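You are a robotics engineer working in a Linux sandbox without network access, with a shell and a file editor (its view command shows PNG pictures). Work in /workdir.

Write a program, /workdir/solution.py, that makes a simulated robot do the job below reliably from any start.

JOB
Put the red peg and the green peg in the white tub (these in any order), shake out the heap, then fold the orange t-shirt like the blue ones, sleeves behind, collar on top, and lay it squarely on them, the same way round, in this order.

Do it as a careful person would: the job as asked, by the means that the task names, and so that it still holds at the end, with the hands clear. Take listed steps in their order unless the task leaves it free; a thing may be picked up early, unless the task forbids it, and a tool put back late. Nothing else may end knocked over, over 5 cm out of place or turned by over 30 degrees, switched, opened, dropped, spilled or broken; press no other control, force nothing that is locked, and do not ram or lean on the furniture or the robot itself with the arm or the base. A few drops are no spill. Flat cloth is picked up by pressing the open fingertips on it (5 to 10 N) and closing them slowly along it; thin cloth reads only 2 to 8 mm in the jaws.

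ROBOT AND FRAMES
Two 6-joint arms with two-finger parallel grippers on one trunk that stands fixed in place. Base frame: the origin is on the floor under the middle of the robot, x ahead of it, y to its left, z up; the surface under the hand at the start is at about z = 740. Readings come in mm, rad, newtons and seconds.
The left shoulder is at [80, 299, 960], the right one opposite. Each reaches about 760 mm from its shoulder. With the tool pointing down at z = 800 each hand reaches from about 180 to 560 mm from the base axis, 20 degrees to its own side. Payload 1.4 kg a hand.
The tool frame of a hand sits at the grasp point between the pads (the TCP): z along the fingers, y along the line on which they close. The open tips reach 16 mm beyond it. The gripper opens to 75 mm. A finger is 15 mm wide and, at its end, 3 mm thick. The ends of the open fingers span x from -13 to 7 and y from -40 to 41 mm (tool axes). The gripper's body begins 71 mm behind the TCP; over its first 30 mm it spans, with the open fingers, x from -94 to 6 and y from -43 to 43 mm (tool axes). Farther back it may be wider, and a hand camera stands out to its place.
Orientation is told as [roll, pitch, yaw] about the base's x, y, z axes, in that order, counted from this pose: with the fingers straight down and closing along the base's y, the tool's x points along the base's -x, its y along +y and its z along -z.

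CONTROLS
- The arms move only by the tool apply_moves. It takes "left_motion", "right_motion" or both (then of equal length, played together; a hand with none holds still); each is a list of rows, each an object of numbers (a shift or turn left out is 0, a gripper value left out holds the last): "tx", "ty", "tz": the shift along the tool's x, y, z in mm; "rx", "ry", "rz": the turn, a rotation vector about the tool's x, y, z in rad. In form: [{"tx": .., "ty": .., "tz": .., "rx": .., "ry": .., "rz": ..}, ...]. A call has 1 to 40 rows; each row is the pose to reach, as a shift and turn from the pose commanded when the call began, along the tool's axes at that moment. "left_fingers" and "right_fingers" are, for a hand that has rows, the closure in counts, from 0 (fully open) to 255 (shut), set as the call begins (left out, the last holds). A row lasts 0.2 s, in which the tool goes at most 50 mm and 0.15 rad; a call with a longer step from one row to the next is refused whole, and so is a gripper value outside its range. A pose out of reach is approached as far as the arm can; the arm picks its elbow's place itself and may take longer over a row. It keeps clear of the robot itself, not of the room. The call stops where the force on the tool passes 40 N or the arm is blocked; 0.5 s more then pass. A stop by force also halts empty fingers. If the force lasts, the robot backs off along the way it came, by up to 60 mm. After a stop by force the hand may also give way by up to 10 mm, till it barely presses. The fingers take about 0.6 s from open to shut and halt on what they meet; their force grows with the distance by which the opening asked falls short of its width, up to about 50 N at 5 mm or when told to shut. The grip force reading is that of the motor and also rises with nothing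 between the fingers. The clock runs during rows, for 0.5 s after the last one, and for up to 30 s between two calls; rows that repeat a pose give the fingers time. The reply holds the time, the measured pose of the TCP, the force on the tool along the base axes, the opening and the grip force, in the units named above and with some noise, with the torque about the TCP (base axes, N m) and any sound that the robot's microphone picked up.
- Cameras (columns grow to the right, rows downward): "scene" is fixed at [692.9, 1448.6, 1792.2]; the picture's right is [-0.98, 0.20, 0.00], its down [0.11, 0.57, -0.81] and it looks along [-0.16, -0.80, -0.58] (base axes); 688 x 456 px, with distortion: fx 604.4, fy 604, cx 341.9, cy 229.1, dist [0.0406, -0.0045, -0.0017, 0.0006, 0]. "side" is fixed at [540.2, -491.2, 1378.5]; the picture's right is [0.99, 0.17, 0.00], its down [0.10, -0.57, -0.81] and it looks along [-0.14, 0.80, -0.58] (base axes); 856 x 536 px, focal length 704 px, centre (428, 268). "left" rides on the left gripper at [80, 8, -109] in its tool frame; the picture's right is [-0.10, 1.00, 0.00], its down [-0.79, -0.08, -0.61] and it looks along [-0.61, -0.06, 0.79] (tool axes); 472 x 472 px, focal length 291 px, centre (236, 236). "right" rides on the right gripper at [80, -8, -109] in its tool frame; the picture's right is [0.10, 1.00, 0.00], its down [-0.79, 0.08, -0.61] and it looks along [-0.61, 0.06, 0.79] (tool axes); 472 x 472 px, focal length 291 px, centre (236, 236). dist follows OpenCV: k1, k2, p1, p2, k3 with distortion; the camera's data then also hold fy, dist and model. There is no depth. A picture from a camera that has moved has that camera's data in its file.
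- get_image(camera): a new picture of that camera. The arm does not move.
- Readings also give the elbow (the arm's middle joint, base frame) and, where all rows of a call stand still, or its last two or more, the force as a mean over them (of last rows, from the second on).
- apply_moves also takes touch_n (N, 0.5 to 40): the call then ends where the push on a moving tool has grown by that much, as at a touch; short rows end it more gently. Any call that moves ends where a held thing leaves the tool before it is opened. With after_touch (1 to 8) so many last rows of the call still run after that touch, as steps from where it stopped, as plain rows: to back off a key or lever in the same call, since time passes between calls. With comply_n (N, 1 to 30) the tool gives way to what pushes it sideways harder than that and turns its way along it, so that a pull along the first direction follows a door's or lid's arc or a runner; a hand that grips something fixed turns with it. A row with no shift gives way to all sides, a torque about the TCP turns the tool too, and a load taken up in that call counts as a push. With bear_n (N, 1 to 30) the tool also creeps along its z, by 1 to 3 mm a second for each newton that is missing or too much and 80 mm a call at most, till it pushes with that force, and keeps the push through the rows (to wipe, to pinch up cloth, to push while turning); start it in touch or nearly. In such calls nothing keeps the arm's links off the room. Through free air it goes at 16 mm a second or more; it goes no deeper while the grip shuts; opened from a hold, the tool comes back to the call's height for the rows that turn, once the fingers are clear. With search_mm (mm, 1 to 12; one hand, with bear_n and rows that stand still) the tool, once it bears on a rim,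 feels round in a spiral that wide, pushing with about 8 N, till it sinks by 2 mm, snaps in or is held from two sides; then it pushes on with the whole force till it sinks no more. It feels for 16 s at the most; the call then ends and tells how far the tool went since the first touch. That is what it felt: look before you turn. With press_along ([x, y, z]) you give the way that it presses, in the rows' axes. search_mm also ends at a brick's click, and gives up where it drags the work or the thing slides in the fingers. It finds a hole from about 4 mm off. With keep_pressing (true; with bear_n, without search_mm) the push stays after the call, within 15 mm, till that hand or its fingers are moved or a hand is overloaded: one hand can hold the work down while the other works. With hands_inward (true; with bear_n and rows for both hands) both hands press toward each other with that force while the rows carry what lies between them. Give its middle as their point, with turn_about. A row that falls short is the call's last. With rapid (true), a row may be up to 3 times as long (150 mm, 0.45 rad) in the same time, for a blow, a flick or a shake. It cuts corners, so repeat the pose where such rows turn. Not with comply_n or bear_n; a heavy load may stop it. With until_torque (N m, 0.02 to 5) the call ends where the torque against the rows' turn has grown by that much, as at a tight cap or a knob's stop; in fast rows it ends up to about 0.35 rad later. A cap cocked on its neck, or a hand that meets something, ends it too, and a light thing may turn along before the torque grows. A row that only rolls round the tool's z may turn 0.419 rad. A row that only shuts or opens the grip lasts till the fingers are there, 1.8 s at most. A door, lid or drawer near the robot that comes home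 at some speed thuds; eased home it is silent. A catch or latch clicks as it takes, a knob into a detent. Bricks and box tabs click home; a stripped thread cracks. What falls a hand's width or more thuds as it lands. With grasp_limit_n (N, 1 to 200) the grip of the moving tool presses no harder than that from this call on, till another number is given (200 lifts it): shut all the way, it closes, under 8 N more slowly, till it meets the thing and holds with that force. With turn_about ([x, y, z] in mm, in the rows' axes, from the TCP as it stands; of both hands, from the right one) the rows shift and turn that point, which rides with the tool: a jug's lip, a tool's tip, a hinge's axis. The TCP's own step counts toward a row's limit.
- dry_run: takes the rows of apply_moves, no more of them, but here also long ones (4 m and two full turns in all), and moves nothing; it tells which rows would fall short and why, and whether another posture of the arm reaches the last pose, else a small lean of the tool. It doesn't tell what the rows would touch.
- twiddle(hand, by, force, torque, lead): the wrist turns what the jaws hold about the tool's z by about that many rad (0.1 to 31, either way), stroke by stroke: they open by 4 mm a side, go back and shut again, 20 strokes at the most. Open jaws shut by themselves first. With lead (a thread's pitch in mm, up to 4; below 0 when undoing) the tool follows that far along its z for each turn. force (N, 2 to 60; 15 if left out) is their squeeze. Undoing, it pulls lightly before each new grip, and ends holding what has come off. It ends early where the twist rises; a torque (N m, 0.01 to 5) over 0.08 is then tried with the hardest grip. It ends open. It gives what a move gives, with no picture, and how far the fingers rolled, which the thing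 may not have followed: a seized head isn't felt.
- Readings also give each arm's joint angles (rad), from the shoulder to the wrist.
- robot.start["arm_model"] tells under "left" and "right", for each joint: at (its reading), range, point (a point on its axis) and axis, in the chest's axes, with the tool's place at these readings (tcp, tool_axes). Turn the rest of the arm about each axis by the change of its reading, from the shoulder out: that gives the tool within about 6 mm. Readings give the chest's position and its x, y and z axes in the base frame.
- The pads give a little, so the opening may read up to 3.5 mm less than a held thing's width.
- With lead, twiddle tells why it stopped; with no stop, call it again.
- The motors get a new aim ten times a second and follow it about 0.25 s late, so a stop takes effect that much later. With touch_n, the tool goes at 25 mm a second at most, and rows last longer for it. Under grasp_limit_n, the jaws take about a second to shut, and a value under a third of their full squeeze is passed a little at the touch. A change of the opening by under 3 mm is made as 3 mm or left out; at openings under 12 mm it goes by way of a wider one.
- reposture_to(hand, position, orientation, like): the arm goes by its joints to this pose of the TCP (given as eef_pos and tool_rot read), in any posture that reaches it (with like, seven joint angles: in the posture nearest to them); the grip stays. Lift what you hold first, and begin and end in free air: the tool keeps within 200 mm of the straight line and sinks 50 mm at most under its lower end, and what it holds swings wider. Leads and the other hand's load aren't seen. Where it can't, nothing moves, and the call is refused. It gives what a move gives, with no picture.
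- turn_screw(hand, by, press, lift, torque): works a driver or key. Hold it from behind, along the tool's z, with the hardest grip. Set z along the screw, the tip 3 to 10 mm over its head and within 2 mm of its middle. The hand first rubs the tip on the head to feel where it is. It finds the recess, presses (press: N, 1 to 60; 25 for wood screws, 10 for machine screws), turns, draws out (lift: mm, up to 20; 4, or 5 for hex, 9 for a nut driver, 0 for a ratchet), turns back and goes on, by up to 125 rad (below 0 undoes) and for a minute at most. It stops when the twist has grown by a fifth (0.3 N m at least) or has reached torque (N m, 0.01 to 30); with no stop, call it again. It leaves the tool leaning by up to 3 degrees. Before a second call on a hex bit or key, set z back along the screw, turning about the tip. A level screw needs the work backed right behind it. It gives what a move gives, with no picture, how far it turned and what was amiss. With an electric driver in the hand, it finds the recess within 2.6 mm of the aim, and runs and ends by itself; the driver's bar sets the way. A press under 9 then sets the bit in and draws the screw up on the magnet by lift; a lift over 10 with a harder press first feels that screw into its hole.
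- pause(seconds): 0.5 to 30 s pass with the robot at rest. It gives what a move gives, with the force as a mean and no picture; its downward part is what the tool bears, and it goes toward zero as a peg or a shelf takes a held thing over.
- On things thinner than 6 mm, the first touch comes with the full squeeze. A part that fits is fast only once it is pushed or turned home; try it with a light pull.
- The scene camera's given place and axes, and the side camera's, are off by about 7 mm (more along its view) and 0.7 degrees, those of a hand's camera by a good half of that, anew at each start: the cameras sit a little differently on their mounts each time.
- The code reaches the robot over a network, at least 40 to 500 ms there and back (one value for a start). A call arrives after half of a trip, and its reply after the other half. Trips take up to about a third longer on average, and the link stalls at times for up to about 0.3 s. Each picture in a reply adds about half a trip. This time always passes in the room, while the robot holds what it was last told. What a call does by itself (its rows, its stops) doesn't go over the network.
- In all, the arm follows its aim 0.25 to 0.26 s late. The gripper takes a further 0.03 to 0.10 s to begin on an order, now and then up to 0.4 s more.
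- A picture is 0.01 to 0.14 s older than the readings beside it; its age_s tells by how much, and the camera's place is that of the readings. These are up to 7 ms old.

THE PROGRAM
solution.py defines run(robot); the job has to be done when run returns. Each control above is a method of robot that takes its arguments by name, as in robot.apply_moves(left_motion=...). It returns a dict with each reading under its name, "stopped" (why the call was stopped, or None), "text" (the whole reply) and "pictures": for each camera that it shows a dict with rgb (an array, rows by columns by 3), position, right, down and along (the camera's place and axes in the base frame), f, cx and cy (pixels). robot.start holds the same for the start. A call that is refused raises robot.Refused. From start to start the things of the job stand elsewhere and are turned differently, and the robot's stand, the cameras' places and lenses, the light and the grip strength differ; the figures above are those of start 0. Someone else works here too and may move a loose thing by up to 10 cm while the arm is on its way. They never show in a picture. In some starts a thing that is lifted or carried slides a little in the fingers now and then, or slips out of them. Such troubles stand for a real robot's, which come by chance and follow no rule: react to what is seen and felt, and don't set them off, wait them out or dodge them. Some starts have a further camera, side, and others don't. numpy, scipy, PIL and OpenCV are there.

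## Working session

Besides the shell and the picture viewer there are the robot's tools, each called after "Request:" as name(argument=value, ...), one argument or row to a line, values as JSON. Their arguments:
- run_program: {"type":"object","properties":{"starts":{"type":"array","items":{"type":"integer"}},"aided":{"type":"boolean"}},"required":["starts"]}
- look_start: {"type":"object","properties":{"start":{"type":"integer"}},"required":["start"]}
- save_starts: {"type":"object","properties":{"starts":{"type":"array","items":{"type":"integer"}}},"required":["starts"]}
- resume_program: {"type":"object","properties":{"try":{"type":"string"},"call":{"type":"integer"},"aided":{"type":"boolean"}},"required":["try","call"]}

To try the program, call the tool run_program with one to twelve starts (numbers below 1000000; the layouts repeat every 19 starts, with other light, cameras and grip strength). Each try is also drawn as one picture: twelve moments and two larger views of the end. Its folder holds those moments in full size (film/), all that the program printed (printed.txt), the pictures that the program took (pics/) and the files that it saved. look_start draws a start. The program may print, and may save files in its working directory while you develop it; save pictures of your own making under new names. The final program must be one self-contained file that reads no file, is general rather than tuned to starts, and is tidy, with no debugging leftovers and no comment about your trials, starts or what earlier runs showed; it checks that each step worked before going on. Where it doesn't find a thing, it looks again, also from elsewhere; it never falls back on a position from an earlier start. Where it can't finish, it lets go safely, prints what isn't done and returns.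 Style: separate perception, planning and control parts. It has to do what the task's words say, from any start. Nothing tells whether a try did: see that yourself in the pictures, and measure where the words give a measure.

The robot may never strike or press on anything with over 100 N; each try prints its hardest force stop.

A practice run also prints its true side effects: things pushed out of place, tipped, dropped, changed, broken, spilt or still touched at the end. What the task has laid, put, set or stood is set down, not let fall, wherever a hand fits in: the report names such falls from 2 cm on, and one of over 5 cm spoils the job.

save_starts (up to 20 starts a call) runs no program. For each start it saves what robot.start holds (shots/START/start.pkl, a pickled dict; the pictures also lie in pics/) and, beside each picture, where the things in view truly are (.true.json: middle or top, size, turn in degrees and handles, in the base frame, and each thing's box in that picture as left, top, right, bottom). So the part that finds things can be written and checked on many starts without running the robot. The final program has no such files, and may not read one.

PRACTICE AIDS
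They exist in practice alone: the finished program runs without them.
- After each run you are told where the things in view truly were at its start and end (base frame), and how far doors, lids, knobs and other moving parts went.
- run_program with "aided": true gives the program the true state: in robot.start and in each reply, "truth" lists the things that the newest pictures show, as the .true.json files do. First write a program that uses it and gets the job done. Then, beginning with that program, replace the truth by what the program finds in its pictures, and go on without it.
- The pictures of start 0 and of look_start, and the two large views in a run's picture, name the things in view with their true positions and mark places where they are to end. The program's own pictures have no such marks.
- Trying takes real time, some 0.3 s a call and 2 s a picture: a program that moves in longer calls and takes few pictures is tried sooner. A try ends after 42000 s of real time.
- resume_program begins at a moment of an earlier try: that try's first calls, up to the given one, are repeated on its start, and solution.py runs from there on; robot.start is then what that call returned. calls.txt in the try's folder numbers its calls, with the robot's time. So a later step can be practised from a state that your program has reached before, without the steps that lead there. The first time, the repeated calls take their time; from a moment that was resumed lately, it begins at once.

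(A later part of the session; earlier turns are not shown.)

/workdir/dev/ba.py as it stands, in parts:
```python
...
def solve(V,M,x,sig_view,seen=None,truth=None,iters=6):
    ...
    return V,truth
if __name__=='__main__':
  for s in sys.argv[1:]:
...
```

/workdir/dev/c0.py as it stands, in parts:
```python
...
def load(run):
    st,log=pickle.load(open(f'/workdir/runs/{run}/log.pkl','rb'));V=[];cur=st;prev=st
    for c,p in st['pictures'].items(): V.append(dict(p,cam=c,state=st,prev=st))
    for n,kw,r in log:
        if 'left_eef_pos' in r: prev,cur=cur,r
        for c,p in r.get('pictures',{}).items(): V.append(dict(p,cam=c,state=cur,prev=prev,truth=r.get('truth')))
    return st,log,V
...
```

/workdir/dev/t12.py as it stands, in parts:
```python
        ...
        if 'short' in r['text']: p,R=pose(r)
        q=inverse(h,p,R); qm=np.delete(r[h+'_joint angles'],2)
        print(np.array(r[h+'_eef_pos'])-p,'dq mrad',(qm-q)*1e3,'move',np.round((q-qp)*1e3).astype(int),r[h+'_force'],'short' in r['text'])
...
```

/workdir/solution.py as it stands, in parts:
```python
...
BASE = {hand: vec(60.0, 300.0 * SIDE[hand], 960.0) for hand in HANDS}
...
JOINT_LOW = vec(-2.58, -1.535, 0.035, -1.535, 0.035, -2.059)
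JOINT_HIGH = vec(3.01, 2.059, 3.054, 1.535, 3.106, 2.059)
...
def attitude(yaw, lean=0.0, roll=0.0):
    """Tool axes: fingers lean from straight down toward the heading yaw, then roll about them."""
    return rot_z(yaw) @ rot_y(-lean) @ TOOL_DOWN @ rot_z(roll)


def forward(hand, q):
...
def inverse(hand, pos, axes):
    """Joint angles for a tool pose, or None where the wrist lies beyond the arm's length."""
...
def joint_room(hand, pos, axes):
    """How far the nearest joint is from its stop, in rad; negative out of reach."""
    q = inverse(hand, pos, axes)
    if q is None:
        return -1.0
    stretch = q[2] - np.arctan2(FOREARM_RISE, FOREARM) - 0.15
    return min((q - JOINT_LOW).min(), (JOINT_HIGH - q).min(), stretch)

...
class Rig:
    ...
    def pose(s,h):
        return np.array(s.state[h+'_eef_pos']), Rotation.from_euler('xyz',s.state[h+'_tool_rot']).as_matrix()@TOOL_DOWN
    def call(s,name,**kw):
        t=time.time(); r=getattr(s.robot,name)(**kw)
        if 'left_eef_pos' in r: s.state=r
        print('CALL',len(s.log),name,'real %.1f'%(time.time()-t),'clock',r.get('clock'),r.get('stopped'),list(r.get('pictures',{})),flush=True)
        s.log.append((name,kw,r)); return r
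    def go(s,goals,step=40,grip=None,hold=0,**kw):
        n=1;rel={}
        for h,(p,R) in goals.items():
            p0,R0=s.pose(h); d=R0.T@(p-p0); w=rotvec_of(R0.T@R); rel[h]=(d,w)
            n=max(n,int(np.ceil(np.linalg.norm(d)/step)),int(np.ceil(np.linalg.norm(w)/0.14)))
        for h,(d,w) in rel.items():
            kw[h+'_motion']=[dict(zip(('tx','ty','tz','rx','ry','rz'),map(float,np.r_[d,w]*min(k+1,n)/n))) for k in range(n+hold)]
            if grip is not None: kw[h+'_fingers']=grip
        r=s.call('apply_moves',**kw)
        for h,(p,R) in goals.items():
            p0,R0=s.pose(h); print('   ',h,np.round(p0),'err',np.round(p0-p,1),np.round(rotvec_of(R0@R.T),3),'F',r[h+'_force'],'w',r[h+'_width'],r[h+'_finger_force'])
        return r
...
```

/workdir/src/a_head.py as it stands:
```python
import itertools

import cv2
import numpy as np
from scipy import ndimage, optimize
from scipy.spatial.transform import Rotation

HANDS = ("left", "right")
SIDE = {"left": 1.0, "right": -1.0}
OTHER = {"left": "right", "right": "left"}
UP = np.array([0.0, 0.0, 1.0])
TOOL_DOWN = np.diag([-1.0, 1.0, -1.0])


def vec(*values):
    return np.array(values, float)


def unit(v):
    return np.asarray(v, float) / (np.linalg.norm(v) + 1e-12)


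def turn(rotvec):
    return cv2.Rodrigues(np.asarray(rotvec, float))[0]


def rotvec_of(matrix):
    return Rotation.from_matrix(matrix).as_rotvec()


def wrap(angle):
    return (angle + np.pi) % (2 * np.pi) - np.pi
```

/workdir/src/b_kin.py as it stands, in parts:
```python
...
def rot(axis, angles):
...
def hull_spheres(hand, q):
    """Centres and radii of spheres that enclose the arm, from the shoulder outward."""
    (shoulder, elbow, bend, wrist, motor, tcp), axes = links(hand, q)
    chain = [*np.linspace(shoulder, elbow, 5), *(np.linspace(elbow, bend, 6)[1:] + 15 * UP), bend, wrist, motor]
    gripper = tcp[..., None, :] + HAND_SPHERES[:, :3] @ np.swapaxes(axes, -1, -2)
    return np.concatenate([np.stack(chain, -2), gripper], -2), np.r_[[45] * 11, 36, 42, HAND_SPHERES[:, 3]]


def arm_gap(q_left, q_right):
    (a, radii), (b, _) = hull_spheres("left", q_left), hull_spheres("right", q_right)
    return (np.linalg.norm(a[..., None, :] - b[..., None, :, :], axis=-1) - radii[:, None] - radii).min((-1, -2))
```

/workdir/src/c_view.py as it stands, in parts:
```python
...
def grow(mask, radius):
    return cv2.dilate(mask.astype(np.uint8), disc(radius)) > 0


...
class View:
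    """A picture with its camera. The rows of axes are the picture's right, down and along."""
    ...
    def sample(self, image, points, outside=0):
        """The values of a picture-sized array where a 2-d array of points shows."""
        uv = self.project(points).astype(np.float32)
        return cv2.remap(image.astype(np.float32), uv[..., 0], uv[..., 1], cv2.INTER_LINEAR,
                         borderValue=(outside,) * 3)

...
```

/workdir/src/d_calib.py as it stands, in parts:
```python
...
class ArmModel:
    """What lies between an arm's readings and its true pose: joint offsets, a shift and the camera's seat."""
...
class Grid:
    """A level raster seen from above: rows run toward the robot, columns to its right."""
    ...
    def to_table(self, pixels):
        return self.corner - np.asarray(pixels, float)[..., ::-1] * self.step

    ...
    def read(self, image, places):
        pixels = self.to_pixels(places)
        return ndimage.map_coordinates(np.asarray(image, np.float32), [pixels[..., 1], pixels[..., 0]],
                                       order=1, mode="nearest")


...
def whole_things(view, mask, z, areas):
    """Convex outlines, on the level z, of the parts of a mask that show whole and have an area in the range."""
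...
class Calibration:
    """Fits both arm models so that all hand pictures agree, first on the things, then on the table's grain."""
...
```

```bash
cd /workdir && cat > src/e_things.py <<'E'


# ---------------------------------------------------------------- perception: pegs, tub and pile
TUB_RADIUS, TUB_HEIGHT, TUB_FLOOR = 60.0, 45.0, 4.0


def find_peg(views, colour):
    """The middle and heading of a peg, from the picture that shows it nearest."""
    found = []
    for view in views:
        for hull in whole_things(view, getattr(view.colours(), colour), TABLE_Z + 9, (600, 4500)):
            m = cv2.moments(hull)
            heading = np.arctan2(2 * m["mu11"], m["mu20"] - m["mu02"]) / 2
            frame = rot(2, heading)[:2, :2]
            low, high = (hull @ frame).min(0), (hull @ frame).max(0)
            if 55 < high[0] - low[0] < 115 and high[1] - low[1] < 52:
                middle = frame @ (low + high) / 2
                found.append((np.linalg.norm(view.position - vec(*middle, TABLE_Z)), Spot(middle, heading)))
    return min(found, key=lambda entry: entry[0])[1] if found else None


def find_tub(views):
    """The middle of the white disc that has table around it, from the picture that shows it best."""
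    grid = Grid((200, 780), (-100, 680), 2.0, TABLE_Z + TUB_HEIGHT)
    radius = np.hypot(*np.mgrid[-38:39, -38:39]) * grid.step
    inside, ring = radius < TUB_RADIUS, (radius > TUB_RADIUS) & (radius < TUB_RADIUS + 14)

    def share(mask, kernel):
        return cv2.filter2D(mask, -1, (kernel / kernel.sum()).astype(np.float32), borderType=cv2.BORDER_CONSTANT)

    best, middle = 0.0, None
    for view in views:
        colours, free = view.colours(), ~view.hidden
        pale = (colours.grey & (colours.light > 70)) | grow(colours.red | colours.green, 2)
        seen, white, wood = (view.sample(mask & free, grid.points) for mask in (free, pale, colours.wood & ~pale))
        shown = share(seen, inside)
        filled = share(white, inside) / (shown + 0.02)
        framed = share(wood, ring) / (share(seen, ring) + 0.02)
        score = (2 * filled + framed) * ((shown > 0.55) & (filled > 0.7) & (framed > 0.45))
        if score.max() > best:
            _, best, _, pixel = cv2.minMaxLoc(score)
            middle = grid.to_table(pixel)
    return middle
E
cat > src/m_paths.py <<'E'


# ---------------------------------------------------------------- planning: postures and paths
KEEP_OUT = np.array([[[-100, -442, 858], [217, 442, 920]], [[-100, -45, 858], [45, 45, 2000]],
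                     [[880, -2000, 0], [2000, 2000, 2500]], [[550, -2000, 1480], [2000, 2000, 2500]]], float)
HAND_CORNERS = np.array([[x, side * y, z] for x, y, z in ((-94, 43, -71), (-15, 62, -55), (108, 25, -98))
                         for side in (-1, 1)], float)
LEANS = np.radians(np.arange(-60.0, 111.0, 4.0))
ROW_TIME, ROW_SHIFT, ROW_TURN, RAPID_GAIN = 0.2, 49.0, 0.147, 3.0
QUICK, STEADY, GENTLE = 450.0, 250.0, 110.0


class Trouble(Exception):
    """A step could not be planned or did not go as planned."""


class Goal:
    """A place for the fingertips. The jaws close along the heading jaw, at most tilt off level."""

    def __init__(self, point, jaw, tilt=0.0, offset=(0, 0, 0), floor=TABLE_Z):
        self.point, self.jaw, self.tilt = vec(*point), jaw, tilt
        self.offset, self.floor = vec(*offset), floor


def room_gap(hand, q):
    """The least distance from the arm to the trunk, the wall and the shelf."""
    centres, radii = hull_spheres(hand, q)
    centres = centres[..., 4:, None, :]
    outside = np.maximum(np.maximum(KEEP_OUT[:, 0] - centres, centres - KEEP_OUT[:, 1]), 0)
    return (np.linalg.norm(outside, axis=-1).min(-1) - radii[4:]).min(-1)


def lowest_corner(model, q):
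    tip, axes = model.pose(q)
    return tip[..., 2] + (axes[..., 2, :] @ (HAND_CORNERS - TIP).T).min(-1)


def natural_jaw(hand, point):
    return heading_of(vec(*point[:2]) - BASE[hand][:2]) + np.pi / 2


def postures(model, goal, turns, partner=None):
    """For each turn of the jaws, the most upright posture with room around it, and its cost."""
    tilts = np.linspace(-goal.tilt, goal.tilt, 2 * int(np.ceil(goal.tilt / 0.17)) + 1)
    lean, tilt = (values.ravel() for values in np.meshgrid(LEANS, tilts))
    axes = attitude(goal.jaw + turns[:, None], lean, tilt)
    q = model.joints(goal.point - axes @ goal.offset, axes)
    room = joint_room(q)
    cost = np.where(room > 0.025, lean ** 2 + 2 * tilt ** 2 + 8 * np.maximum(0.12 - room, 0) ** 2, np.inf)
    free = np.isfinite(cost)
    gap = np.minimum(room_gap(model.hand, q[free]), room_gap(model.hand, q[free] + model.offsets))
    gap = np.minimum(gap, lowest_corner(model, q[free]) - min(goal.floor, goal.point[2]))
    cost[free] += np.where(gap > 8, (np.maximum(25 - gap, 0) / 30) ** 2, np.inf)
    if partner is not None:
        centres, radii = hull_spheres(model.hand, q[free])
        beyond = (centres[:, 10:] - (goal.point + partner) / 2) @ unit(partner - goal.point) + radii[10:] + 12
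        cost[free] += (np.maximum(beyond.max(-1), 0) / 60) ** 2
    best = np.arange(len(turns)), cost.argmin(1)
    return q[best], cost[best]


def routes(model, goals, slack, partners):
    """Ways through the goals with one turn of the jaws, a half turn and the slack being free; cheapest first."""
    slacks = np.linspace(-slack, slack, 2 * int(np.ceil(slack / 0.25)) + 1)
    turns = np.r_[slacks, slacks + np.pi]
    total, steps = np.tile(1.5 * slacks ** 2, 2), np.zeros((len(turns), len(goals), 6))
    for index, (goal, partner) in enumerate(zip(goals, partners)):
        alive = np.isfinite(total)
        steps[alive, index], cost = postures(model, goal, turns[alive], partner)
        total[alive] += cost / len(goals)
    return [(total[i], steps[i]) for i in np.argsort(total) if np.isfinite(total[i])]


def plan(models, goals, slack=0.0, near=None):
    """Postures for each hand's goals, the arms clear of each other; near postures are preferred."""
    options = {}
    for hand, own in goals.items():
        partners = [goal.point for goal in goals[OTHER[hand]]] if len(goals) == 2 else [None] * len(own)
        options[hand] = routes(models[hand], own, slack, partners)
        if near is not None:
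            options[hand] = [(cost + 0.15 * (q[0, 5] - near[hand][5]) ** 2, q) for cost, q in options[hand]]
    for choice in sorted(itertools.product(*options.values()), key=lambda pair: sum(cost for cost, _ in pair)):
        steps = {hand: q for hand, (_, q) in zip(options, choice)}
        if len(steps) == 1 or arm_gap(steps["left"], steps["right"]).min() > 10:
            return steps
    raise Trouble("a place is out of reach")


def part_of(steps, start, stop=None):
    return {hand: q[start:stop] for hand, q in steps.items()}


def row_load(hand, q):
    """The longest step between rows, as a share of what a plain row may take."""
    tcp, axes = forward(hand, q)
    turns = rotvec_of(np.swapaxes(axes[:-1], -1, -2) @ axes[1:])
    return max(np.linalg.norm(np.diff(tcp, axis=0), axis=1).max() / ROW_SHIFT,
               np.linalg.norm(turns, axis=1).max() / ROW_TURN)


class Path:
    """Joint angles of both arms, row by row."""

    def __init__(self, models, start):
        self.models = models
        self.rows = {hand: np.array([start[hand]]) for hand in HANDS}

    def through(self, steps, speed, straight=True, ease=True):
        """Goes on through the postures; with straight, the fingertips keep to the lines between them."""
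        count = max(len(q) for q in steps.values())
        keys = {hand: np.vstack([rows[-1], steps.get(hand, [rows[-1]] * count)]) for hand, rows in self.rows.items()}
        tips = {hand: self.models[hand].pose(q)[0] for hand, q in keys.items()}
        legs = np.max([np.maximum(np.linalg.norm(np.diff(tips[hand], axis=0), axis=1),
                                  speed / 1.8 * np.abs(np.diff(keys[hand], axis=0)).max(1)) for hand in HANDS], 0)
        marks = np.r_[0, np.cumsum(legs + 1e-3)]
        for number in itertools.count(int(np.ceil(marks[-1] / speed / ROW_TIME))):
            time = np.linspace(0, 1, number + 1)
            way = marks[-1] * (time - ease * 0.1 * np.sin(2 * np.pi * time))
            rows = {hand: blend(way, marks, keys[hand]) for hand in HANDS}
            if straight:
                rows.update({hand: self.bent(hand, rows[hand], blend(way, marks, tips[hand])) for hand in steps})
            if number > 80 or all(row_load(hand, q) < RAPID_GAIN for hand, q in rows.items()):
                self.rows = {hand: np.vstack([self.rows[hand], q[1:]]) for hand, q in rows.items()}
                return self

    def bent(self, hand, q, tips):
        """The postures, changed a little so that the fingertips are at the given points."""
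        ease = vec(1, 1, 1, 0.3, 0.3, 0)
        low, high = np.minimum(JOINT_LOW + 0.02, q.min(0)), np.maximum(JOINT_HIGH - 0.02, q.max(0))
        for _ in range(5):
            points = self.models[hand].pose(q[:, None] + np.vstack([np.zeros(6), 1e-4 * np.diag(ease)]))[0]
            slopes = (points[:, 1:] - points[:, :1]) * 1e4
            pull = np.linalg.solve(np.swapaxes(slopes, 1, 2) @ slopes + 300 * np.eye(3), (tips - points[:, 0])[..., None])
            q = np.clip(q + ease * (slopes @ pull)[..., 0], low, high)
        return q

    def wait(self, number):
        self.rows = {hand: np.vstack([rows] + [rows[-1]] * number) for hand, rows in self.rows.items()}
        return self

    def clearance(self, since):
        """How much nearer than wanted the rows come to the room, the table or each other; zero when clear."""
        rows = {hand: q[since:] for hand, q in self.rows.items()}
        gaps = [(arm_gap(rows["left"], rows["right"]), 12)]
        for hand, q in rows.items():
            model = self.models[hand]
            height = np.minimum(model.pose(q)[0][:, 2], lowest_corner(model, q)) - TABLE_Z
            gaps += [(room_gap(hand, q), 10), (height, 60)]
        return sum(min(gap.min() - min(wanted, gap[0] - 2, gap[-1] - 2), 0) for gap, wanted in gaps)

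    def travel(self, steps, speed=QUICK):
        """Goes to the first of the postures through free air, by the first way that is clear."""
        before = self.rows
        here = {hand: rows[-1] for hand, rows in before.items()}
        there = {hand: q[0] for hand, q in steps.items()}
        ways = [[there]] + [[{hand: there[hand]}, there] for hand in there if len(there) == 2]
        for back, apart in ((0.3, 0.0), (0.6, 0.0), (0.5, 0.5)):
            raised = [{hand: vec(q[hand][0] - apart, max(q[hand][1] - back, -0.6), *q[hand][2:]) for hand in there}
                      for q in (here, there)]
            ways.append([*raised, there])
        tried = []
        for way, straight in itertools.product(ways, (False, True)):
            self.rows = before
            self.through({hand: [stop.get(hand, here[hand]) for stop in way] for hand in there}, speed, straight)
            tried.append((self.clearance(len(before["left"]) - 1), self.rows))
            if tried[-1][0] == 0:
                return self
        clearance, self.rows = max(tried, key=lambda entry: entry[0])
        if clearance < -12:
            raise Trouble("no clear way for the arms")
        return self
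E
cat > src/r_rig.py <<'E'


# ---------------------------------------------------------------- control: the robot
FULL_OPENING = 75.0


class Rig:
    """Plays paths and takes pictures, keeping track of what each arm was last told."""

    def __init__(self, robot):
        self.robot = robot
        self.reading = robot.start
        self.models = {hand: ArmModel(hand) for hand in HANDS}
        self.aim = {hand: self.joints(hand) for hand in HANDS}
        self.unsure = set(HANDS)

    def joints(self, hand):
        return np.delete(self.reading[f"{hand}_joint angles"], 2)

    def tip(self, hand):
        return self.models[hand].pose(self.joints(hand))[0]

    def aimed_tip(self, hand):
        return self.models[hand].pose(self.aim[hand])[0]

    def jaw(self, hand):
        return heading_of(self.models[hand].pose(self.aim[hand])[1][:, 1])

    def width(self, hand):
        return self.reading[f"{hand}_width"]

    def force(self, hand):
        return vec(*self.reading[f"{hand}_force"])

    def path(self):
        return Path(self.models, self.aim)

    def plan(self, goals, slack=0.0, near=False):
        return plan(self.models, goals, slack, self.aim if near else None)

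    def play(self, path, openings=None, **options):
        """Plays a path, setting the openings (mm) as it begins. Returns whether a wanted touch ended it."""
        openings = openings or {}
        hands = [hand for hand, rows in path.rows.items() if hand in openings or np.ptp(rows, axis=0).max() > 1e-6]
        for first in range(0, len(path.rows["left"]) - 1 if hands else 0, 40):
            order = dict(options)
            for hand in hands:
                q = path.rows[hand][first:first + 41]
                tcp, axes = forward(hand, q)
                steps = np.c_[(tcp[1:] - tcp[0]) @ axes[0], rotvec_of(axes[0].T @ axes[1:])]
                order[f"{hand}_motion"] = [dict(zip(("tx", "ty", "tz", "rx", "ry", "rz"), row)) for row in steps.tolist()]
                if hand in openings:
                    order[f"{hand}_fingers"] = round(255 * (1 - min(openings[hand] / FULL_OPENING, 1)))
                if row_load(hand, q) > 1:
                    order["rapid"] = True
            try:
                self.reading = self.robot.apply_moves(**order)
            except self.robot.Refused as refusal:
                raise Trouble(f"a move was refused: {refusal}") from refusal
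            stopped = self.reading["stopped"]
            if stopped or "short by" in self.reading["text"]:
                self.lose_track(hands)
                if stopped and "touch_n" in options:
                    return True
                raise Trouble(stopped or "a move fell short")
            self.aim.update({hand: path.rows[hand][first:first + 41][-1] for hand in hands})
        return False

    def lose_track(self, hands):
        self.aim.update({hand: self.joints(hand) for hand in hands})
        self.unsure.update(hands)

    def settle(self, hands=HANDS):
        """In free air, gives an arm its aim anew as an absolute pose where a stop has left it in doubt."""
        for hand in sorted(self.unsure.intersection(hands)):
            tcp, axes = forward(hand, self.aim[hand])
            angles = Rotation.from_matrix(axes @ TOOL_DOWN).as_euler("xyz")
            try:
                self.reading = self.robot.reposture_to(hand=hand, position=tcp.tolist(), orientation=angles.tolist(),
                                                       like=np.insert(self.aim[hand], 2, 0).tolist())
                self.unsure.discard(hand)
            except self.robot.Refused:
                self.lose_track([hand])

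    def travel(self, steps, openings=None, speed=QUICK):
        self.play(self.path().travel(steps, speed), openings)
        self.settle(steps)

    def shifted(self, shifts):
        """Postures with the fingertips shifted from their aim."""
        steps = {}
        for hand, shift in shifts.items():
            tip, axes = self.models[hand].pose(self.aim[hand])
            q = self.models[hand].joints(tip + shift, axes)
            steps[hand] = q[None] if joint_room(q) > 0.02 else self.path().bent(hand, self.aim[hand][None], tip + shift)
        return steps

    def grip(self, openings, rows=2, **options):
        """Sets the fingers, over a hair's breadth of travel so that the call lasts just its rows."""
        nudge = self.shifted({hand: -0.3 * UP for hand in openings})
        self.play(self.path().through(nudge, 0.31 / rows / ROW_TIME, straight=False, ease=False), openings, **options)

    def look(self, camera):
        picture = self.robot.get_image(camera=camera)["pictures"][camera]
        if camera not in HANDS:
            return View(camera, picture)
        view = self.models[camera].view(picture, self.joints(camera))
        if self.width(camera) < FULL_OPENING - 4:
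            view.hidden = np.maximum.accumulate(view.hidden, 1) & np.maximum.accumulate(view.hidden[:, ::-1], 1)[:, ::-1]
        return view
E
cat >> src/a_head.py <<'E'


def heading_of(v):
    return np.arctan2(v[1], v[0])


def toward(heading):
    return vec(np.cos(heading), np.sin(heading))


def blend(at, marks, rows):
    """Rows interpolated between those given at the marks."""
    return np.stack([np.interp(at, marks, column) for column in np.transpose(rows)], -1)
E
sed -i 's/^import itertools$/import collections\nimport itertools/; s/^TOOL_DOWN = .*/&\nSpot = collections.namedtuple("Spot", "middle heading")/' src/a_head.py
cat > src/s_job.py <<'E'


# ---------------------------------------------------------------- control: looking around, and the pegs
OVERVIEW = vec(0.8, -0.44, 1.48, 1.4, 1.9, -1.9)
CALIBRATION_POSTURES = np.array([[0.35, 0.24, 1.44, 1.46, 1.57, 0.0], [0.54, -0.02, 2.19, 0.57, 1.72, 0.34],
                                 [0.23, 0.02, 1.25, 1.48, 1.28, 0.46], [0.39, 0.06, 1.17, 1.44, 1.47, -0.19],
                                 [0.4, 0.39, 1.28, 1.47, 1.57, -1.17], [0.55, -0.1, 1.37, 1.42, 1.75, -0.71],
                                 OVERVIEW])
OPEN = {hand: FULL_OPENING for hand in HANDS}


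class Lookout:
    """Moves the hand cameras to where they see."""

    def __init__(self, rig):
        self.rig = rig

    def calibrate(self):
        rig = self.rig
        views = [rig.models[hand].view(rig.robot.start["pictures"][hand], rig.joints(hand)) for hand in HANDS]
        for postures_seen in (CALIBRATION_POSTURES, CALIBRATION_POSTURES - vec(0.15, 0, 0, 0, 0, 0)):
            for q in postures_seen:
                rig.play(rig.path().travel({hand: [q] for hand in HANDS}).wait(1), OPEN)
                rig.settle()
                views += [rig.look(hand) for hand in HANDS]
            if Calibration(rig.models, views).run() > 0.8:
                break

    def overview(self, hands=HANDS):
        self.rig.travel({hand: [OVERVIEW] for hand in hands}, {hand: FULL_OPENING for hand in hands})
        return [self.rig.look(hand) for hand in hands]

    def look_at(self, hand, place, distance):
        offset = CAMERA_PLACE[hand] + distance * vec(-0.29, 0, 0.957) - TIP
        goal = Goal((*place, TABLE_Z), natural_jaw(hand, place), offset=offset)
        self.rig.travel(self.rig.plan({hand: [goal]}, slack=1.5))
        return self.rig.look(hand)

    def search(self, finder, what, hand):
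        """Runs a finder on one view after another until it finds its thing."""
        looks = [lambda: self.overview([hand]), lambda: self.overview([OTHER[hand]])]
        looks += [lambda x=x, y=y: [self.look_at(hand, (x, y * SIDE[hand]), 380)]
                  for x, y in ((500, 380), (500, 200), (350, 300))]
        looks += [lambda: [self.rig.look("scene")]]
        for look in looks:
            found = finder(look())
            if found is not None:
                return found
        raise Trouble(f"the {what} was not found")


class PegWork:
    """Sets the pegs down side by side in the tub."""

    HAND = "left"
    HOVER_Z, GRASP_Z, CARRY_Z = TABLE_Z + 70, TABLE_Z + 4, TABLE_Z + 120
    OPENING, SLOT = 42.0, 17.0

    def __init__(self, rig, lookout):
        self.rig, self.lookout = rig, lookout

    def stow(self, colour):
        """One look, and one try where needed. Returns whether the peg was seen in the tub."""
        tub = self.lookout.search(find_tub, "tub", self.HAND)
        view = self.lookout.look_at(self.HAND, tub, 330)
        closer = find_tub([view])
        tub = tub if closer is None else closer
        inside = {name: peg for name in ("red", "green") for peg in [find_peg([view], name)]
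                  if peg is not None and np.linalg.norm(peg.middle - tub) < TUB_RADIUS - 8}
        if colour in inside:
            return True
        self.pick(colour, self.lookout.search(lambda views: find_peg(views, colour), f"{colour} peg", self.HAND))
        self.place(tub, next(iter(inside.values()), None))
        return False

    def pick(self, colour, peg):
        rig, hand = self.rig, self.HAND
        for _ in range(4):
            jaw = peg.heading + np.pi / 2
            steps = rig.plan({hand: [Goal((*peg.middle, z), jaw, 0.17) for z in (self.HOVER_Z, self.GRASP_Z)]}, 0.7)
            rig.travel(steps, {hand: self.OPENING})
            before, peg = peg, find_peg([rig.look(hand)], colour)
            if peg is None:
                raise Trouble(f"the {colour} peg is no longer there")
            if np.linalg.norm(peg.middle - before.middle) < 8 and abs(np.sin(peg.heading - before.heading)) < 0.2:
                break
        down = rig.path().bent(hand, steps[hand][1:], vec(*peg.middle, self.GRASP_Z))
        rig.play(rig.path().through({hand: down}, GENTLE))
        self.level_with(self.GRASP_Z)
        rig.grip({hand: 0}, rows=5, grasp_limit_n=20)
        if not 6 < rig.width(hand) < 32:
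            rig.grip({hand: self.OPENING})
            raise Trouble(f"the {colour} peg was missed")
        rig.play(rig.path().through(rig.shifted({hand: 80 * UP}), STEADY))

    def place(self, tub, neighbour):
        rig, hand = self.rig, self.HAND
        jaw = natural_jaw(hand, tub)
        if neighbour is not None:
            jaw = neighbour.heading + np.pi / 2
            jaw += np.pi * (toward(jaw) @ (neighbour.middle - tub) > 0)
        for distance in (270, 400, 480):
            seen = find_tub([self.lookout.look_at(hand, tub, distance)])
            if seen is not None:
                break
        else:
            raise Trouble("the tub is no longer there")
        slot = seen + self.SLOT * toward(jaw)
        rest = self.GRASP_Z + TUB_FLOOR
        steps = rig.plan({hand: [Goal((*slot, z), jaw, 0.17) for z in (self.HOVER_Z + 10, rest)]}, 0.7)
        rig.play(rig.path().travel(steps, STEADY).wait(1).through(part_of(steps, 1), GENTLE))
        self.level_with(rest)
        rig.grip({hand: rig.width(hand) + 12}, grasp_limit_n=200)
        rig.play(rig.path().through(part_of(steps, 0, 1), GENTLE))

    def level_with(self, z):
        """Makes up for the soft joints where they have left the fingertips too high."""
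        high = self.rig.tip(self.HAND)[2] - z
        if high > 2:
            self.rig.play(self.rig.path().through(self.rig.shifted({self.HAND: -min(high, 7) * UP}), GENTLE))
E
cat > dev/tap.py <<'E'


import pickle, time as _time, traceback, os
class Tap:
    """dev only: logs every call"""
    def __init__(s, robot):
        s._r=robot; s.start=robot.start; s.Refused=robot.Refused; s.f=open('log2.pkl','wb'); s.t=open('notes.txt','w'); s.n=0; s.clock=robot.start['clock']; s.t0=_time.time(); s.truth=robot.start.get('truth')
        s.put('start',{},robot.start)
    def put(s,name,kw,r):
        r=dict(r); r['pictures']={c:{k:v for k,v in p.items() if k!='rgb'} for c,p in (r.get('pictures') or {}).items()}
        pickle.dump((name,kw,r,_time.time()-s.t0,_time.process_time()),s.f); s.f.flush()
    def note(s,*a):
        with np.printoptions(precision=2,suppress=True,linewidth=200):
            print('[%d %.0fs %.0fm]'%(s.n,s.clock,(_time.time()-s.t0)/60),*a,file=s.t,flush=True)
    def keep(s,tag,obj):
        pickle.dump(('keep',{'tag':tag},{'obj':obj},_time.time()-s.t0,_time.process_time()),s.f); s.f.flush()
    def __getattr__(s,name):
        fn=getattr(s._r,name)
        def call(**kw):
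            s.n+=1
            try: r=fn(**kw)
            except s.Refused as e:
                s.put(name,kw,{'refused':str(e)}); s.note('REFUSED',name,str(e)[:200]); raise
            s.clock=r.get('clock',s.clock); s.truth=r.get('truth') or s.truth
            if r.get('stopped'): s.note('STOP',r['stopped'])
            for line in r['text'].split('\n'):
                if 'short by' in line and name!='dry_run': s.note(line[:250])
            s.put(name,kw,r); return r
        return call
def keep_models(tap,rig): tap.keep('models',{h:dict(m.__dict__) for h,m in rig.models.items()})
def start_no(): return int(os.getcwd().split('start')[-1].split('_')[0])
E
cat > dev/e3.py <<'E'

def run(robot):
    tap=Tap(robot); rig=Rig(tap); look=Lookout(rig); pegs=PegWork(rig,look)
    try:
        look.calibrate(); keep_models(tap,rig); tap.note('calibrated')
        look.overview()
        for colour in ('red','green'):
            for k in range(4):
                try:
                    if pegs.stow(colour): tap.note(colour,'in'); break
                except Trouble as t:
                    tap.note('trouble',t); rig.play(rig.path().through(rig.shifted({'left':70*UP}),STEADY))
        look.overview()
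        P=[t for t in tap.start['truth']+tap.truth if 'blue' in t['name']][-1]['centre']
        for d in (330,420): look.look_at('right',P[:2],d)
        # probe clearances by dry runs
        rng=np.random.default_rng(start_no()); out=[]
        def dry(h,q):
            p=rig.path().through({h:[q]},STEADY,straight=False); Q=p.rows[h][:41]
            tcp,axes=forward(h,Q); st=np.c_[(tcp[1:]-tcp[0])@axes[0],rotvec_of(axes[0].T@axes[1:])]
            r=tap.dry_run(**{h+'_motion':[dict(zip(('tx','ty','tz','rx','ry','rz'),x)) for x in st.tolist()]})
            out.append((h,Q,dict(rig.aim),r['text']))
        rig.travel(rig.plan({'left':[Goal((400,150,790),0)],'right':[Goal((370,-150,790),0)]}))
        for k in range(25):
            for j in range(200):
                q=rig.models['right'].joints(vec(rng.uniform(200,420),rng.uniform(-200,120),rng.uniform(750,850)),attitude(rig.jaw('right')+rng.uniform(-1.6,1.6),rng.uniform(-.6,.6)))
                g=min(room_gap('right',q),arm_gap(rig.aim['left'],q))
                if joint_room(q)>0.05 and -25<g<25: dry('right',q); break
        tap.keep('dry',out)
        # touch test
        rig.play(rig.path().through(rig.shifted({h:-40*UP for h in HANDS}),STEADY),{h:40 for h in HANDS})
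        for k in range(6):
            rig.play(rig.path().through(rig.shifted({h:-4*UP for h in HANDS}),GENTLE))
            tap.note('press',*[(round(rig.aimed_tip(h)[2],1).item(),round(rig.tip(h)[2],1).item(),rig.force(h)[2].item()) for h in HANDS])
        rig.play(rig.path().through(rig.shifted({h:80*UP for h in HANDS}),STEADY))
        look.overview(); tap.note('end')
    except Exception:
        tap.note(traceback.format_exc()); print('EXC')
E
cat > dev/build.sh <<'E'
#!/bin/sh
cd /workdir; cat src/*.py dev/tap.py "$@" > solution.py; python3 -m py_compile solution.py
E
chmod +x dev/build.sh; dev/build.sh dev/e3.py
cat > dev/c1.py <<'E'
import glob,pickle,json,sys,os,time
for f in sorted(glob.glob('/workdir/src/*.py')): exec(compile(open(f).read(),f,'exec'))
sys.path.insert(0,'/workdir/dev');from mont import mont
np.set_printoptions(precision=2,suppress=True,linewidth=200,legacy='1.25')
class Run:
    def __init__(s,name):
        s.name=name;s.dir=f'/workdir/runs/{name}';s.log=[];s.kept={};s.pics=[];s.calls=[]
        f=open(s.dir+'/log2.pkl','rb')
        while True:
            try: s.log.append(pickle.load(f))
            except Exception: break
        files={c:sorted(glob.glob(f'{s.dir}/pics/*_{c}.png')) for c in ('left','right','scene','side')}
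        s.models={h:ArmModel(h) for h in HANDS};state=None;tag=None
        for name,kw,r,t,cpu in s.log:
            if name=='keep':
                s.kept.setdefault(kw['tag'],[]).append(r['obj']); tag=r['obj'] if kw['tag']=='tag' else tag
                if kw['tag']=='models':
                    for h in HANDS: s.models[h].__dict__.update(r['obj'][h])
                continue
            s.calls.append((name,kw,r,t,cpu))
            if 'left_eef_pos' in r: state=r
            for c,p in r.get('pictures',{}).items():
                s.pics.append(dict(p,cam=c,file=files[c].pop(0) if files[c] else None,state=state,truth=r.get('truth'),call=len(s.calls)-1,tag=tag))
    def view(s,p):
        p=dict(p,rgb=cv2.imread(p['file'])[...,::-1].copy());c=p['cam']
        if c not in HANDS: return View(c,p)
        v=s.models[c].view(p,np.delete(p['state'][c+'_joint angles'],2))
        if p['state'][c+'_width']<71: v.hidden=np.maximum.accumulate(v.hidden,1)&np.maximum.accumulate(v.hidden[:,::-1],1)[:,::-1]
        return v
def runs(prefix): return [Run(os.path.basename(d)) for d in sorted(glob.glob(f'/workdir/runs/{prefix}_start*'),key=lambda d:int(d.split('start')[-1].split('_')[0]))]
def save(im,name='a'): cv2.imwrite(f'/workdir/view/{name}.png',im)
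E
cat > dev/t13.py <<'E'
exec(open('/workdir/dev/c1.py').read())
class Fake:
    class Refused(Exception): pass
    def __init__(s,n):
        s.start=pickle.load(open(f'/workdir/shots/{n}/start.pkl','rb')); s.r=dict(s.start); s.q={h:np.delete(s.r[h+'_joint angles'],2) for h in HANDS}; s.t=0
    def apply_moves(s,**kw):
        for h in HANDS:
            if h+'_motion' not in kw: continue
            p,R=forward(h,s.q[h]); n=len(kw[h+'_motion'])
            for row in kw[h+'_motion']:
                v=list(row.values()); q=inverse(h,p+R@v[:3],R@turn(v[3:])); assert joint_room(q)>0,q
            s.q[h]=q; s.r[h+'_joint angles']=np.insert(q,2,0)
            if h+'_fingers' in kw: s.r[h+'_width']=max(15,75-75*kw[h+'_fingers']/255)
        s.t+=n*.2+.8; print('move',n,[k for k in kw if 'motion' not in k],[forward(h,s.q[h])[0].round() for h in HANDS]); s.r['stopped']=None; return dict(s.r)
    def reposture_to(s,**kw): return dict(s.r)
    def get_image(s,camera): return s.start
if __name__=='__main__':
  for n in (1,18):
    rig=Rig(Fake(n)); look=Lookout(rig); pegs=PegWork(rig,look); t=time.time()
    for q in CALIBRATION_POSTURES: rig.travel({h:[q] for h in HANDS})
    peg=Spot(vec(585,210),1.4); find_peg=lambda v,c:peg; find_tub=lambda v:vec(541,474)
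    pegs.stow('red'); look.overview(); look.look_at('right',(500,-400),420); print(time.time()-t,rig.robot.t)
E
python3 dev/t13.py | tail -26
```

```text
move 2 ['grasp_limit_n', 'left_fingers'] [array([534., 490., 764.]), array([ 294., -193., 1217.])]
move 4 [] [array([533., 489., 836.]), array([ 294., -193., 1217.])]
move 11 ['left_fingers', 'rapid', 'right_fingers'] [array([ 294.,  193., 1217.]), array([ 294., -193., 1217.])]
move 11 ['rapid'] [array([ 294.,  193., 1217.]), array([ 403., -370., 1018.])]
0.11412358283996582 38.400000000000006
move 3 ['rapid'] [array([ 332.,  201., 1009.]), array([ 332., -201., 1009.])]
move 3 ['rapid'] [array([328., 151., 898.]), array([ 328., -151.,  898.])]
move 3 ['rapid'] [array([ 329.,  169., 1128.]), array([ 329., -169., 1128.])]
move 2 ['rapid'] [array([ 350.,  172., 1128.]), array([ 350., -172., 1128.])]
move 4 ['rapid'] [array([401., 200., 999.]), array([ 401., -200.,  999.])]
move 2 ['rapid'] [array([ 330.,  202., 1129.]), array([ 330., -202., 1129.])]
move 5 ['rapid'] [array([ 294.,  193., 1217.]), array([ 294., -193., 1217.])]
move 1 ['left_fingers'] [array([ 294.,  193., 1217.]), array([ 294., -193., 1217.])]
move 11 ['rapid'] [array([489., 448., 939.]), array([ 294., -193., 1217.])]
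move 11 ['left_fingers', 'rapid'] [array([ 294.,  193., 1217.]), array([ 294., -193., 1217.])]
move 15 ['left_fingers', 'rapid'] [array([583., 211., 826.]), array([ 294., -193., 1217.])]
move 4 [] [array([583., 211., 760.]), array([ 294., -193., 1217.])]
move 5 ['grasp_limit_n', 'left_fingers'] [array([583., 211., 759.]), array([ 294., -193., 1217.])]
move 2 [] [array([583., 211., 839.]), array([ 294., -193., 1217.])]
move 5 ['rapid'] [array([517., 458., 886.]), array([ 294., -193., 1217.])]
move 7 [] [array([534., 490., 764.]), array([ 294., -193., 1217.])]
move 2 ['grasp_limit_n', 'left_fingers'] [array([534., 490., 764.]), array([ 294., -193., 1217.])]
move 4 [] [array([533., 489., 836.]), array([ 294., -193., 1217.])]
move 11 ['left_fingers', 'rapid', 'right_fingers'] [array([ 294.,  193., 1217.]), array([ 294., -193., 1217.])]
move 11 ['rapid'] [array([ 294.,  193., 1217.]), array([ 403., -370., 1018.])]
0.10371661186218262 38.2
```

Request:
run_program(
  starts=[0,1,2,3,4,5],
  aided=true,
)

```text
start 0: the program ran to its end; ended at 164 s after 101 calls; force stops 0; side effects: none; picture: runs/005_start0/film.png
truly, at the start (base frame, mm): red peg middle [489.0, 261.0, 748.0], turned -97.0 degrees; peg tub top [537.0, 406.0, 744.0], turned -81.0 degrees; green peg middle [546.0, 273.0, 748.0], turned -96.0 degrees; orange t-shirt middle [582.0, -11.0, 767.0], its own corners (two of the hem, then the upper outer ends) [[598.0, -42.0, 745.0], [603.0, -15.0, 741.0], [671.0, 49.0, 741.0], [486.0, -34.0, 742.0]], the middle of its top edge [570.0, 34.0, 743.0], 22% lying open; white tub middle [537.0, 406.0, 763.0], turned -81.0 degrees
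truly, at the end (base frame, mm): red peg middle [489.0, 261.0, 748.0], turned -97.0 degrees; peg tub top [537.0, 406.0, 744.0], turned -81.0 degrees; green peg middle [546.0, 273.0, 748.0], turned -96.0 degrees; orange t-shirt middle [582.0, -11.0, 767.0], its own corners (two of the hem, then the upper outer ends) [[598.0, -42.0, 745.0], [603.0, -15.0, 741.0], [671.0, 49.0, 741.0], [486.0, -34.0, 742.0]], the middle of its top edge [570.0, 34.0, 743.0], 22% lying open
EXC

start 1: the program ran to its end; ended at 112 s after 99 calls; force stops 0; side effects: none; picture: runs/005_start1/film.png
truly, at the start (base frame, mm): red peg middle [465.0, 284.0, 748.0], turned -111.0 degrees; peg tub top [515.0, 426.0, 744.0], turned -75.0 degrees; green peg middle [572.0, 292.0, 748.0], turned -123.0 degrees; orange t-shirt middle [598.0, -9.0, 769.0], its own corners (two of the hem, then the upper outer ends) [[635.0, -25.0, 741.0], [584.0, -28.0, 741.0], [483.0, -28.0, 741.0], [639.0, 50.0, 741.0]], the middle of its top edge [576.0, -17.0, 789.0], 20% lying open; white tub middle [515.0, 426.0, 763.0], turned -75.0 degrees
truly, at the end (base frame, mm): red peg middle [465.0, 284.0, 748.0], turned -111.0 degrees; peg tub top [519.0, 429.0, 744.0], turned -71.0 degrees; green peg middle [513.0, 445.0, 752.0], turned -159.0 degrees; orange t-shirt middle [598.0, -9.0, 769.0], its own corners (two of the hem, then the upper outer ends) [[635.0, -25.0, 741.0], [584.0, -28.0, 741.0], [483.0, -28.0, 741.0], [639.0, 50.0, 741.0]], the middle of its top edge [576.0, -17.0, 789.0], 20% lying open
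EXC

start 2: the program ran to its end; ended at 231 s after 162 calls; force stops 0; side effects: none; picture: runs/005_start2/film.png
truly, at the start (base frame, mm): red peg middle [479.0, 268.0, 748.0], turned -103.0 degrees; peg tub top [539.0, 408.0, 744.0], turned -84.0 degrees; green peg middle [537.0, 265.0, 748.0], turned -89.0 degrees; orange t-shirt middle [572.0, -11.0, 769.0], its own corners (two of the hem, then the upper outer ends) [[535.0, 5.0, 741.0], [586.0, 8.0, 741.0], [687.0, 8.0, 741.0], [531.0, -70.0, 741.0]], the middle of its top edge [594.0, -3.0, 789.0], 20% lying open; white tub middle [539.0, 408.0, 763.0], turned -84.0 degrees; folded blue t-shirt middle [464.0, -398.0, 771.0], turned -60.0 degrees
truly, at the end (base frame, mm): red peg middle [535.0, 426.0, 752.0], turned -163.0 degrees; peg tub top [538.0, 408.0, 744.0], turned -84.0 degrees; green peg middle [537.0, 265.0, 748.0], turned -89.0 degrees; orange t-shirt middle [572.0, -11.0, 769.0], its own corners (two of the hem, then the upper outer ends) [[535.0, 5.0, 741.0], [586.0, 8.0, 741.0], [687.0, 8.0, 741.0], [531.0, -70.0, 741.0]], the middle of its top edge [594.0, -3.0, 789.0], 20% lying open

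start 3: the program ran to its end; ended at 149 s after 101 calls; force stops 0; side effects: none; picture: runs/005_start3/film.png
truly, at the start (base frame, mm): red peg middle [504.0, 269.0, 748.0], turned -95.0 degrees; peg tub top [525.0, 423.0, 744.0], turned -68.0 degrees; green peg middle [572.0, 278.0, 748.0], turned -69.0 degrees; orange t-shirt middle [572.0, -1.0, 770.0], its own corners (two of the hem, then the upper outer ends) [[580.0, -72.0, 742.0], [574.0, -17.0, 741.0], [674.0, 35.0, 741.0], [497.0, -61.0, 741.0]], the middle of its top edge [599.0, 84.0, 745.0], 20% lying open; white tub middle [525.0, 423.0, 763.0], turned -68.0 degrees
truly, at the end (base frame, mm): red peg middle [504.0, 269.0, 748.0], turned -95.0 degrees; peg tub top [525.0, 423.0, 744.0], turned -68.0 degrees; green peg middle [572.0, 278.0, 748.0], turned -69.0 degrees; orange t-shirt middle [572.0, -1.0, 770.0], its own corners (two of the hem, then the upper outer ends) [[580.0, -72.0, 742.0], [574.0, -17.0, 741.0], [674.0, 35.0, 741.0], [497.0, -61.0, 741.0]], the middle of its top edge [599.0, 84.0, 745.0], 20% lying open
EXC

start 4: the program ran to its end; ended at 154 s after 142 calls; force stops 0; side effects: none; picture: runs/005_start4/film.png
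truly, at the start (base frame, mm): red peg middle [479.0, 275.0, 748.0], turned -105.0 degrees; peg tub top [507.0, 416.0, 744.0], turned -59.0 degrees; green peg middle [548.0, 275.0, 748.0], turned -57.0 degrees; orange t-shirt middle [598.0, -9.0, 769.0], its own corners (two of the hem, then the upper outer ends) [[635.0, -25.0, 741.0], [584.0, -28.0, 741.0], [483.0, -28.0, 741.0], [639.0, 50.0, 741.0]], the middle of its top edge [576.0, -17.0, 789.0], 20% lying open; white tub middle [507.0, 416.0, 763.0], turned -59.0 degrees; folded blue t-shirt middle [464.0, -374.0, 771.0], turned -103.0 degrees
truly, at the end (base frame, mm): red peg middle [479.0, 275.0, 748.0], turned -105.0 degrees; peg tub top [507.0, 416.0, 744.0], turned -59.0 degrees; green peg middle [548.0, 275.0, 748.0], turned -57.0 degrees; orange t-shirt middle [598.0, -9.0, 769.0], its own corners (two of the hem, then the upper outer ends) [[635.0, -25.0, 741.0], [584.0, -28.0, 741.0], [483.0, -28.0, 741.0], [639.0, 50.0, 741.0]], the middle of its top edge [576.0, -17.0, 789.0], 20% lying open

start 5: the program ran to its end; ended at 130 s after 87 calls; force stops 0; side effects: none; picture: runs/005_start5/film.png
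truly, at the start (base frame, mm): red peg middle [486.0, 298.0, 748.0], turned -76.0 degrees; peg tub top [520.0, 434.0, 744.0], turned -95.0 degrees; green peg middle [558.0, 270.0, 748.0], turned -116.0 degrees; orange t-shirt middle [588.0, -9.0, 767.0], its own corners (two of the hem, then the upper outer ends) [[572.0, 22.0, 745.0], [567.0, -5.0, 741.0], [499.0, -69.0, 741.0], [684.0, 14.0, 742.0]], the middle of its top edge [600.0, -54.0, 743.0], 22% lying open; white tub middle [520.0, 434.0, 763.0], turned -95.0 degrees
truly, at the end (base frame, mm): red peg middle [519.0, 453.0, 752.0], turned 24.0 degrees; peg tub top [525.0, 438.0, 744.0], turned -89.0 degrees; green peg middle [558.0, 270.0, 748.0], turned -116.0 degrees; orange t-shirt middle [588.0, -9.0, 767.0], its own corners (two of the hem, then the upper outer ends) [[572.0, 22.0, 745.0], [567.0, -5.0, 741.0], [499.0, -69.0, 741.0], [684.0, 14.0, 742.0]], the middle of its top edge [600.0, -54.0, 743.0], 22% lying open
EXC
```

Request:
run_program(
  starts=[6,7,8],
  aided=true,
)

```text
start 6: the program ran to its end; ended at 152 s after 105 calls; force stops 0; side effects: none; picture: runs/006_start6/film.png
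truly, at the start (base frame, mm): red peg middle [483.0, 269.0, 748.0], turned -86.0 degrees; peg tub top [505.0, 418.0, 744.0], turned -72.0 degrees; green peg middle [539.0, 270.0, 748.0], turned -81.0 degrees; orange t-shirt middle [582.0, -11.0, 767.0], its own corners (two of the hem, then the upper outer ends) [[598.0, -42.0, 745.0], [603.0, -15.0, 741.0], [671.0, 49.0, 741.0], [486.0, -34.0, 742.0]], the middle of its top edge [570.0, 34.0, 743.0], 22% lying open; white tub middle [505.0, 418.0, 763.0], turned -72.0 degrees
truly, at the end (base frame, mm): red peg middle [503.0, 444.0, 752.0], turned 19.0 degrees; peg tub top [513.0, 423.0, 744.0], turned -71.0 degrees; green peg middle [514.0, 410.0, 752.0], turned 20.0 degrees; orange t-shirt middle [582.0, -11.0, 767.0], its own corners (two of the hem, then the upper outer ends) [[598.0, -42.0, 745.0], [603.0, -15.0, 741.0], [671.0, 49.0, 741.0], [486.0, -34.0, 742.0]], the middle of its top edge [570.0, 34.0, 743.0], 22% lying open
EXC

start 7: the program ran to its end; ended at 161 s after 101 calls; force stops 0; side effects: none; picture: runs/006_start7/film.png
truly, at the start (base frame, mm): red peg middle [514.0, 251.0, 748.0], turned -89.0 degrees; peg tub top [509.0, 434.0, 744.0], turned -78.0 degrees; green peg middle [578.0, 283.0, 748.0], turned -80.0 degrees; orange t-shirt middle [598.0, -19.0, 770.0], its own corners (two of the hem, then the upper outer ends) [[590.0, 52.0, 742.0], [596.0, -3.0, 741.0], [496.0, -55.0, 741.0], [673.0, 41.0, 741.0]], the middle of its top edge [571.0, -104.0, 745.0], 20% lying open; white tub middle [509.0, 434.0, 763.0], turned -78.0 degrees
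truly, at the end (base frame, mm): red peg middle [514.0, 251.0, 748.0], turned -89.0 degrees; peg tub top [509.0, 434.0, 744.0], turned -78.0 degrees; green peg middle [578.0, 283.0, 748.0], turned -80.0 degrees; orange t-shirt middle [598.0, -19.0, 770.0], its own corners (two of the hem, then the upper outer ends) [[590.0, 52.0, 742.0], [596.0, -3.0, 741.0], [496.0, -55.0, 741.0], [673.0, 41.0, 741.0]], the middle of its top edge [571.0, -104.0, 745.0], 20% lying open
EXC

start 8: the program ran to its end; ended at 134 s after 142 calls; force stops 0; side effects: none; picture: runs/006_start8/film.png
truly, at the start (base frame, mm): red peg middle [485.0, 281.0, 748.0], turned -87.0 degrees; peg tub top [486.0, 412.0, 744.0], turned -79.0 degrees; green peg middle [562.0, 255.0, 748.0], turned -88.0 degrees; orange t-shirt middle [588.0, -9.0, 767.0], its own corners (two of the hem, then the upper outer ends) [[572.0, 22.0, 745.0], [567.0, -5.0, 741.0], [499.0, -69.0, 741.0], [684.0, 14.0, 742.0]], the middle of its top edge [600.0, -54.0, 743.0], 22% lying open; white tub middle [486.0, 412.0, 763.0], turned -79.0 degrees; folded blue t-shirt middle [481.0, -371.0, 771.0], turned -80.0 degrees
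truly, at the end (base frame, mm): red peg middle [485.0, 281.0, 748.0], turned -87.0 degrees; peg tub top [486.0, 412.0, 744.0], turned -79.0 degrees; green peg middle [562.0, 255.0, 748.0], turned -88.0 degrees; orange t-shirt middle [588.0, -9.0, 767.0], its own corners (two of the hem, then the upper outer ends) [[572.0, 22.0, 745.0], [567.0, -5.0, 741.0], [499.0, -69.0, 741.0], [684.0, 14.0, 742.0]], the middle of its top edge [600.0, -54.0, 743.0], 22% lying open
```

```bash
cd /workdir && ls -ld --time-style=full-iso runs/00[5-9]*/solution.py runs/00[5-9]*/notes.txt | cut -c30-
```

```text
8 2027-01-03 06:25:05.227107306 +0000 runs/005_start0/notes.txt
2 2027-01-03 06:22:26.931273548 +0000 runs/005_start0/solution.py
3 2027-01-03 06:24:29.559108908 +0000 runs/005_start1/notes.txt
2 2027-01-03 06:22:26.337244480 +0000 runs/005_start1/solution.py
1 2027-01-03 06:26:02.727104723 +0000 runs/005_start2/notes.txt
2 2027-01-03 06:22:23.757887288 +0000 runs/005_start2/solution.py
7 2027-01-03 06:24:53.991107810 +0000 runs/005_start3/notes.txt
2 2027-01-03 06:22:27.270577919 +0000 runs/005_start3/solution.py
0 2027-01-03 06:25:09.995107092 +0000 runs/005_start4/notes.txt
2 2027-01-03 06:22:26.742399802 +0000 runs/005_start4/solution.py
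0 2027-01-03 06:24:43.527108280 +0000 runs/005_start5/notes.txt
2 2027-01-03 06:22:27.122323412 +0000 runs/005_start5/solution.py
9 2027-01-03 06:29:10.495096291 +0000 runs/006_start6/notes.txt
2 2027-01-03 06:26:36.651633955 +0000 runs/006_start6/solution.py
7 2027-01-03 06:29:04.303096569 +0000 runs/006_start7/notes.txt
2 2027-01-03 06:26:37.912798576 +0000 runs/006_start7/solution.py
8 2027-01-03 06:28:50.943097169 +0000 runs/006_start8/notes.txt
2 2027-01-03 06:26:37.168138395 +0000 runs/006_start8/solution.py
```

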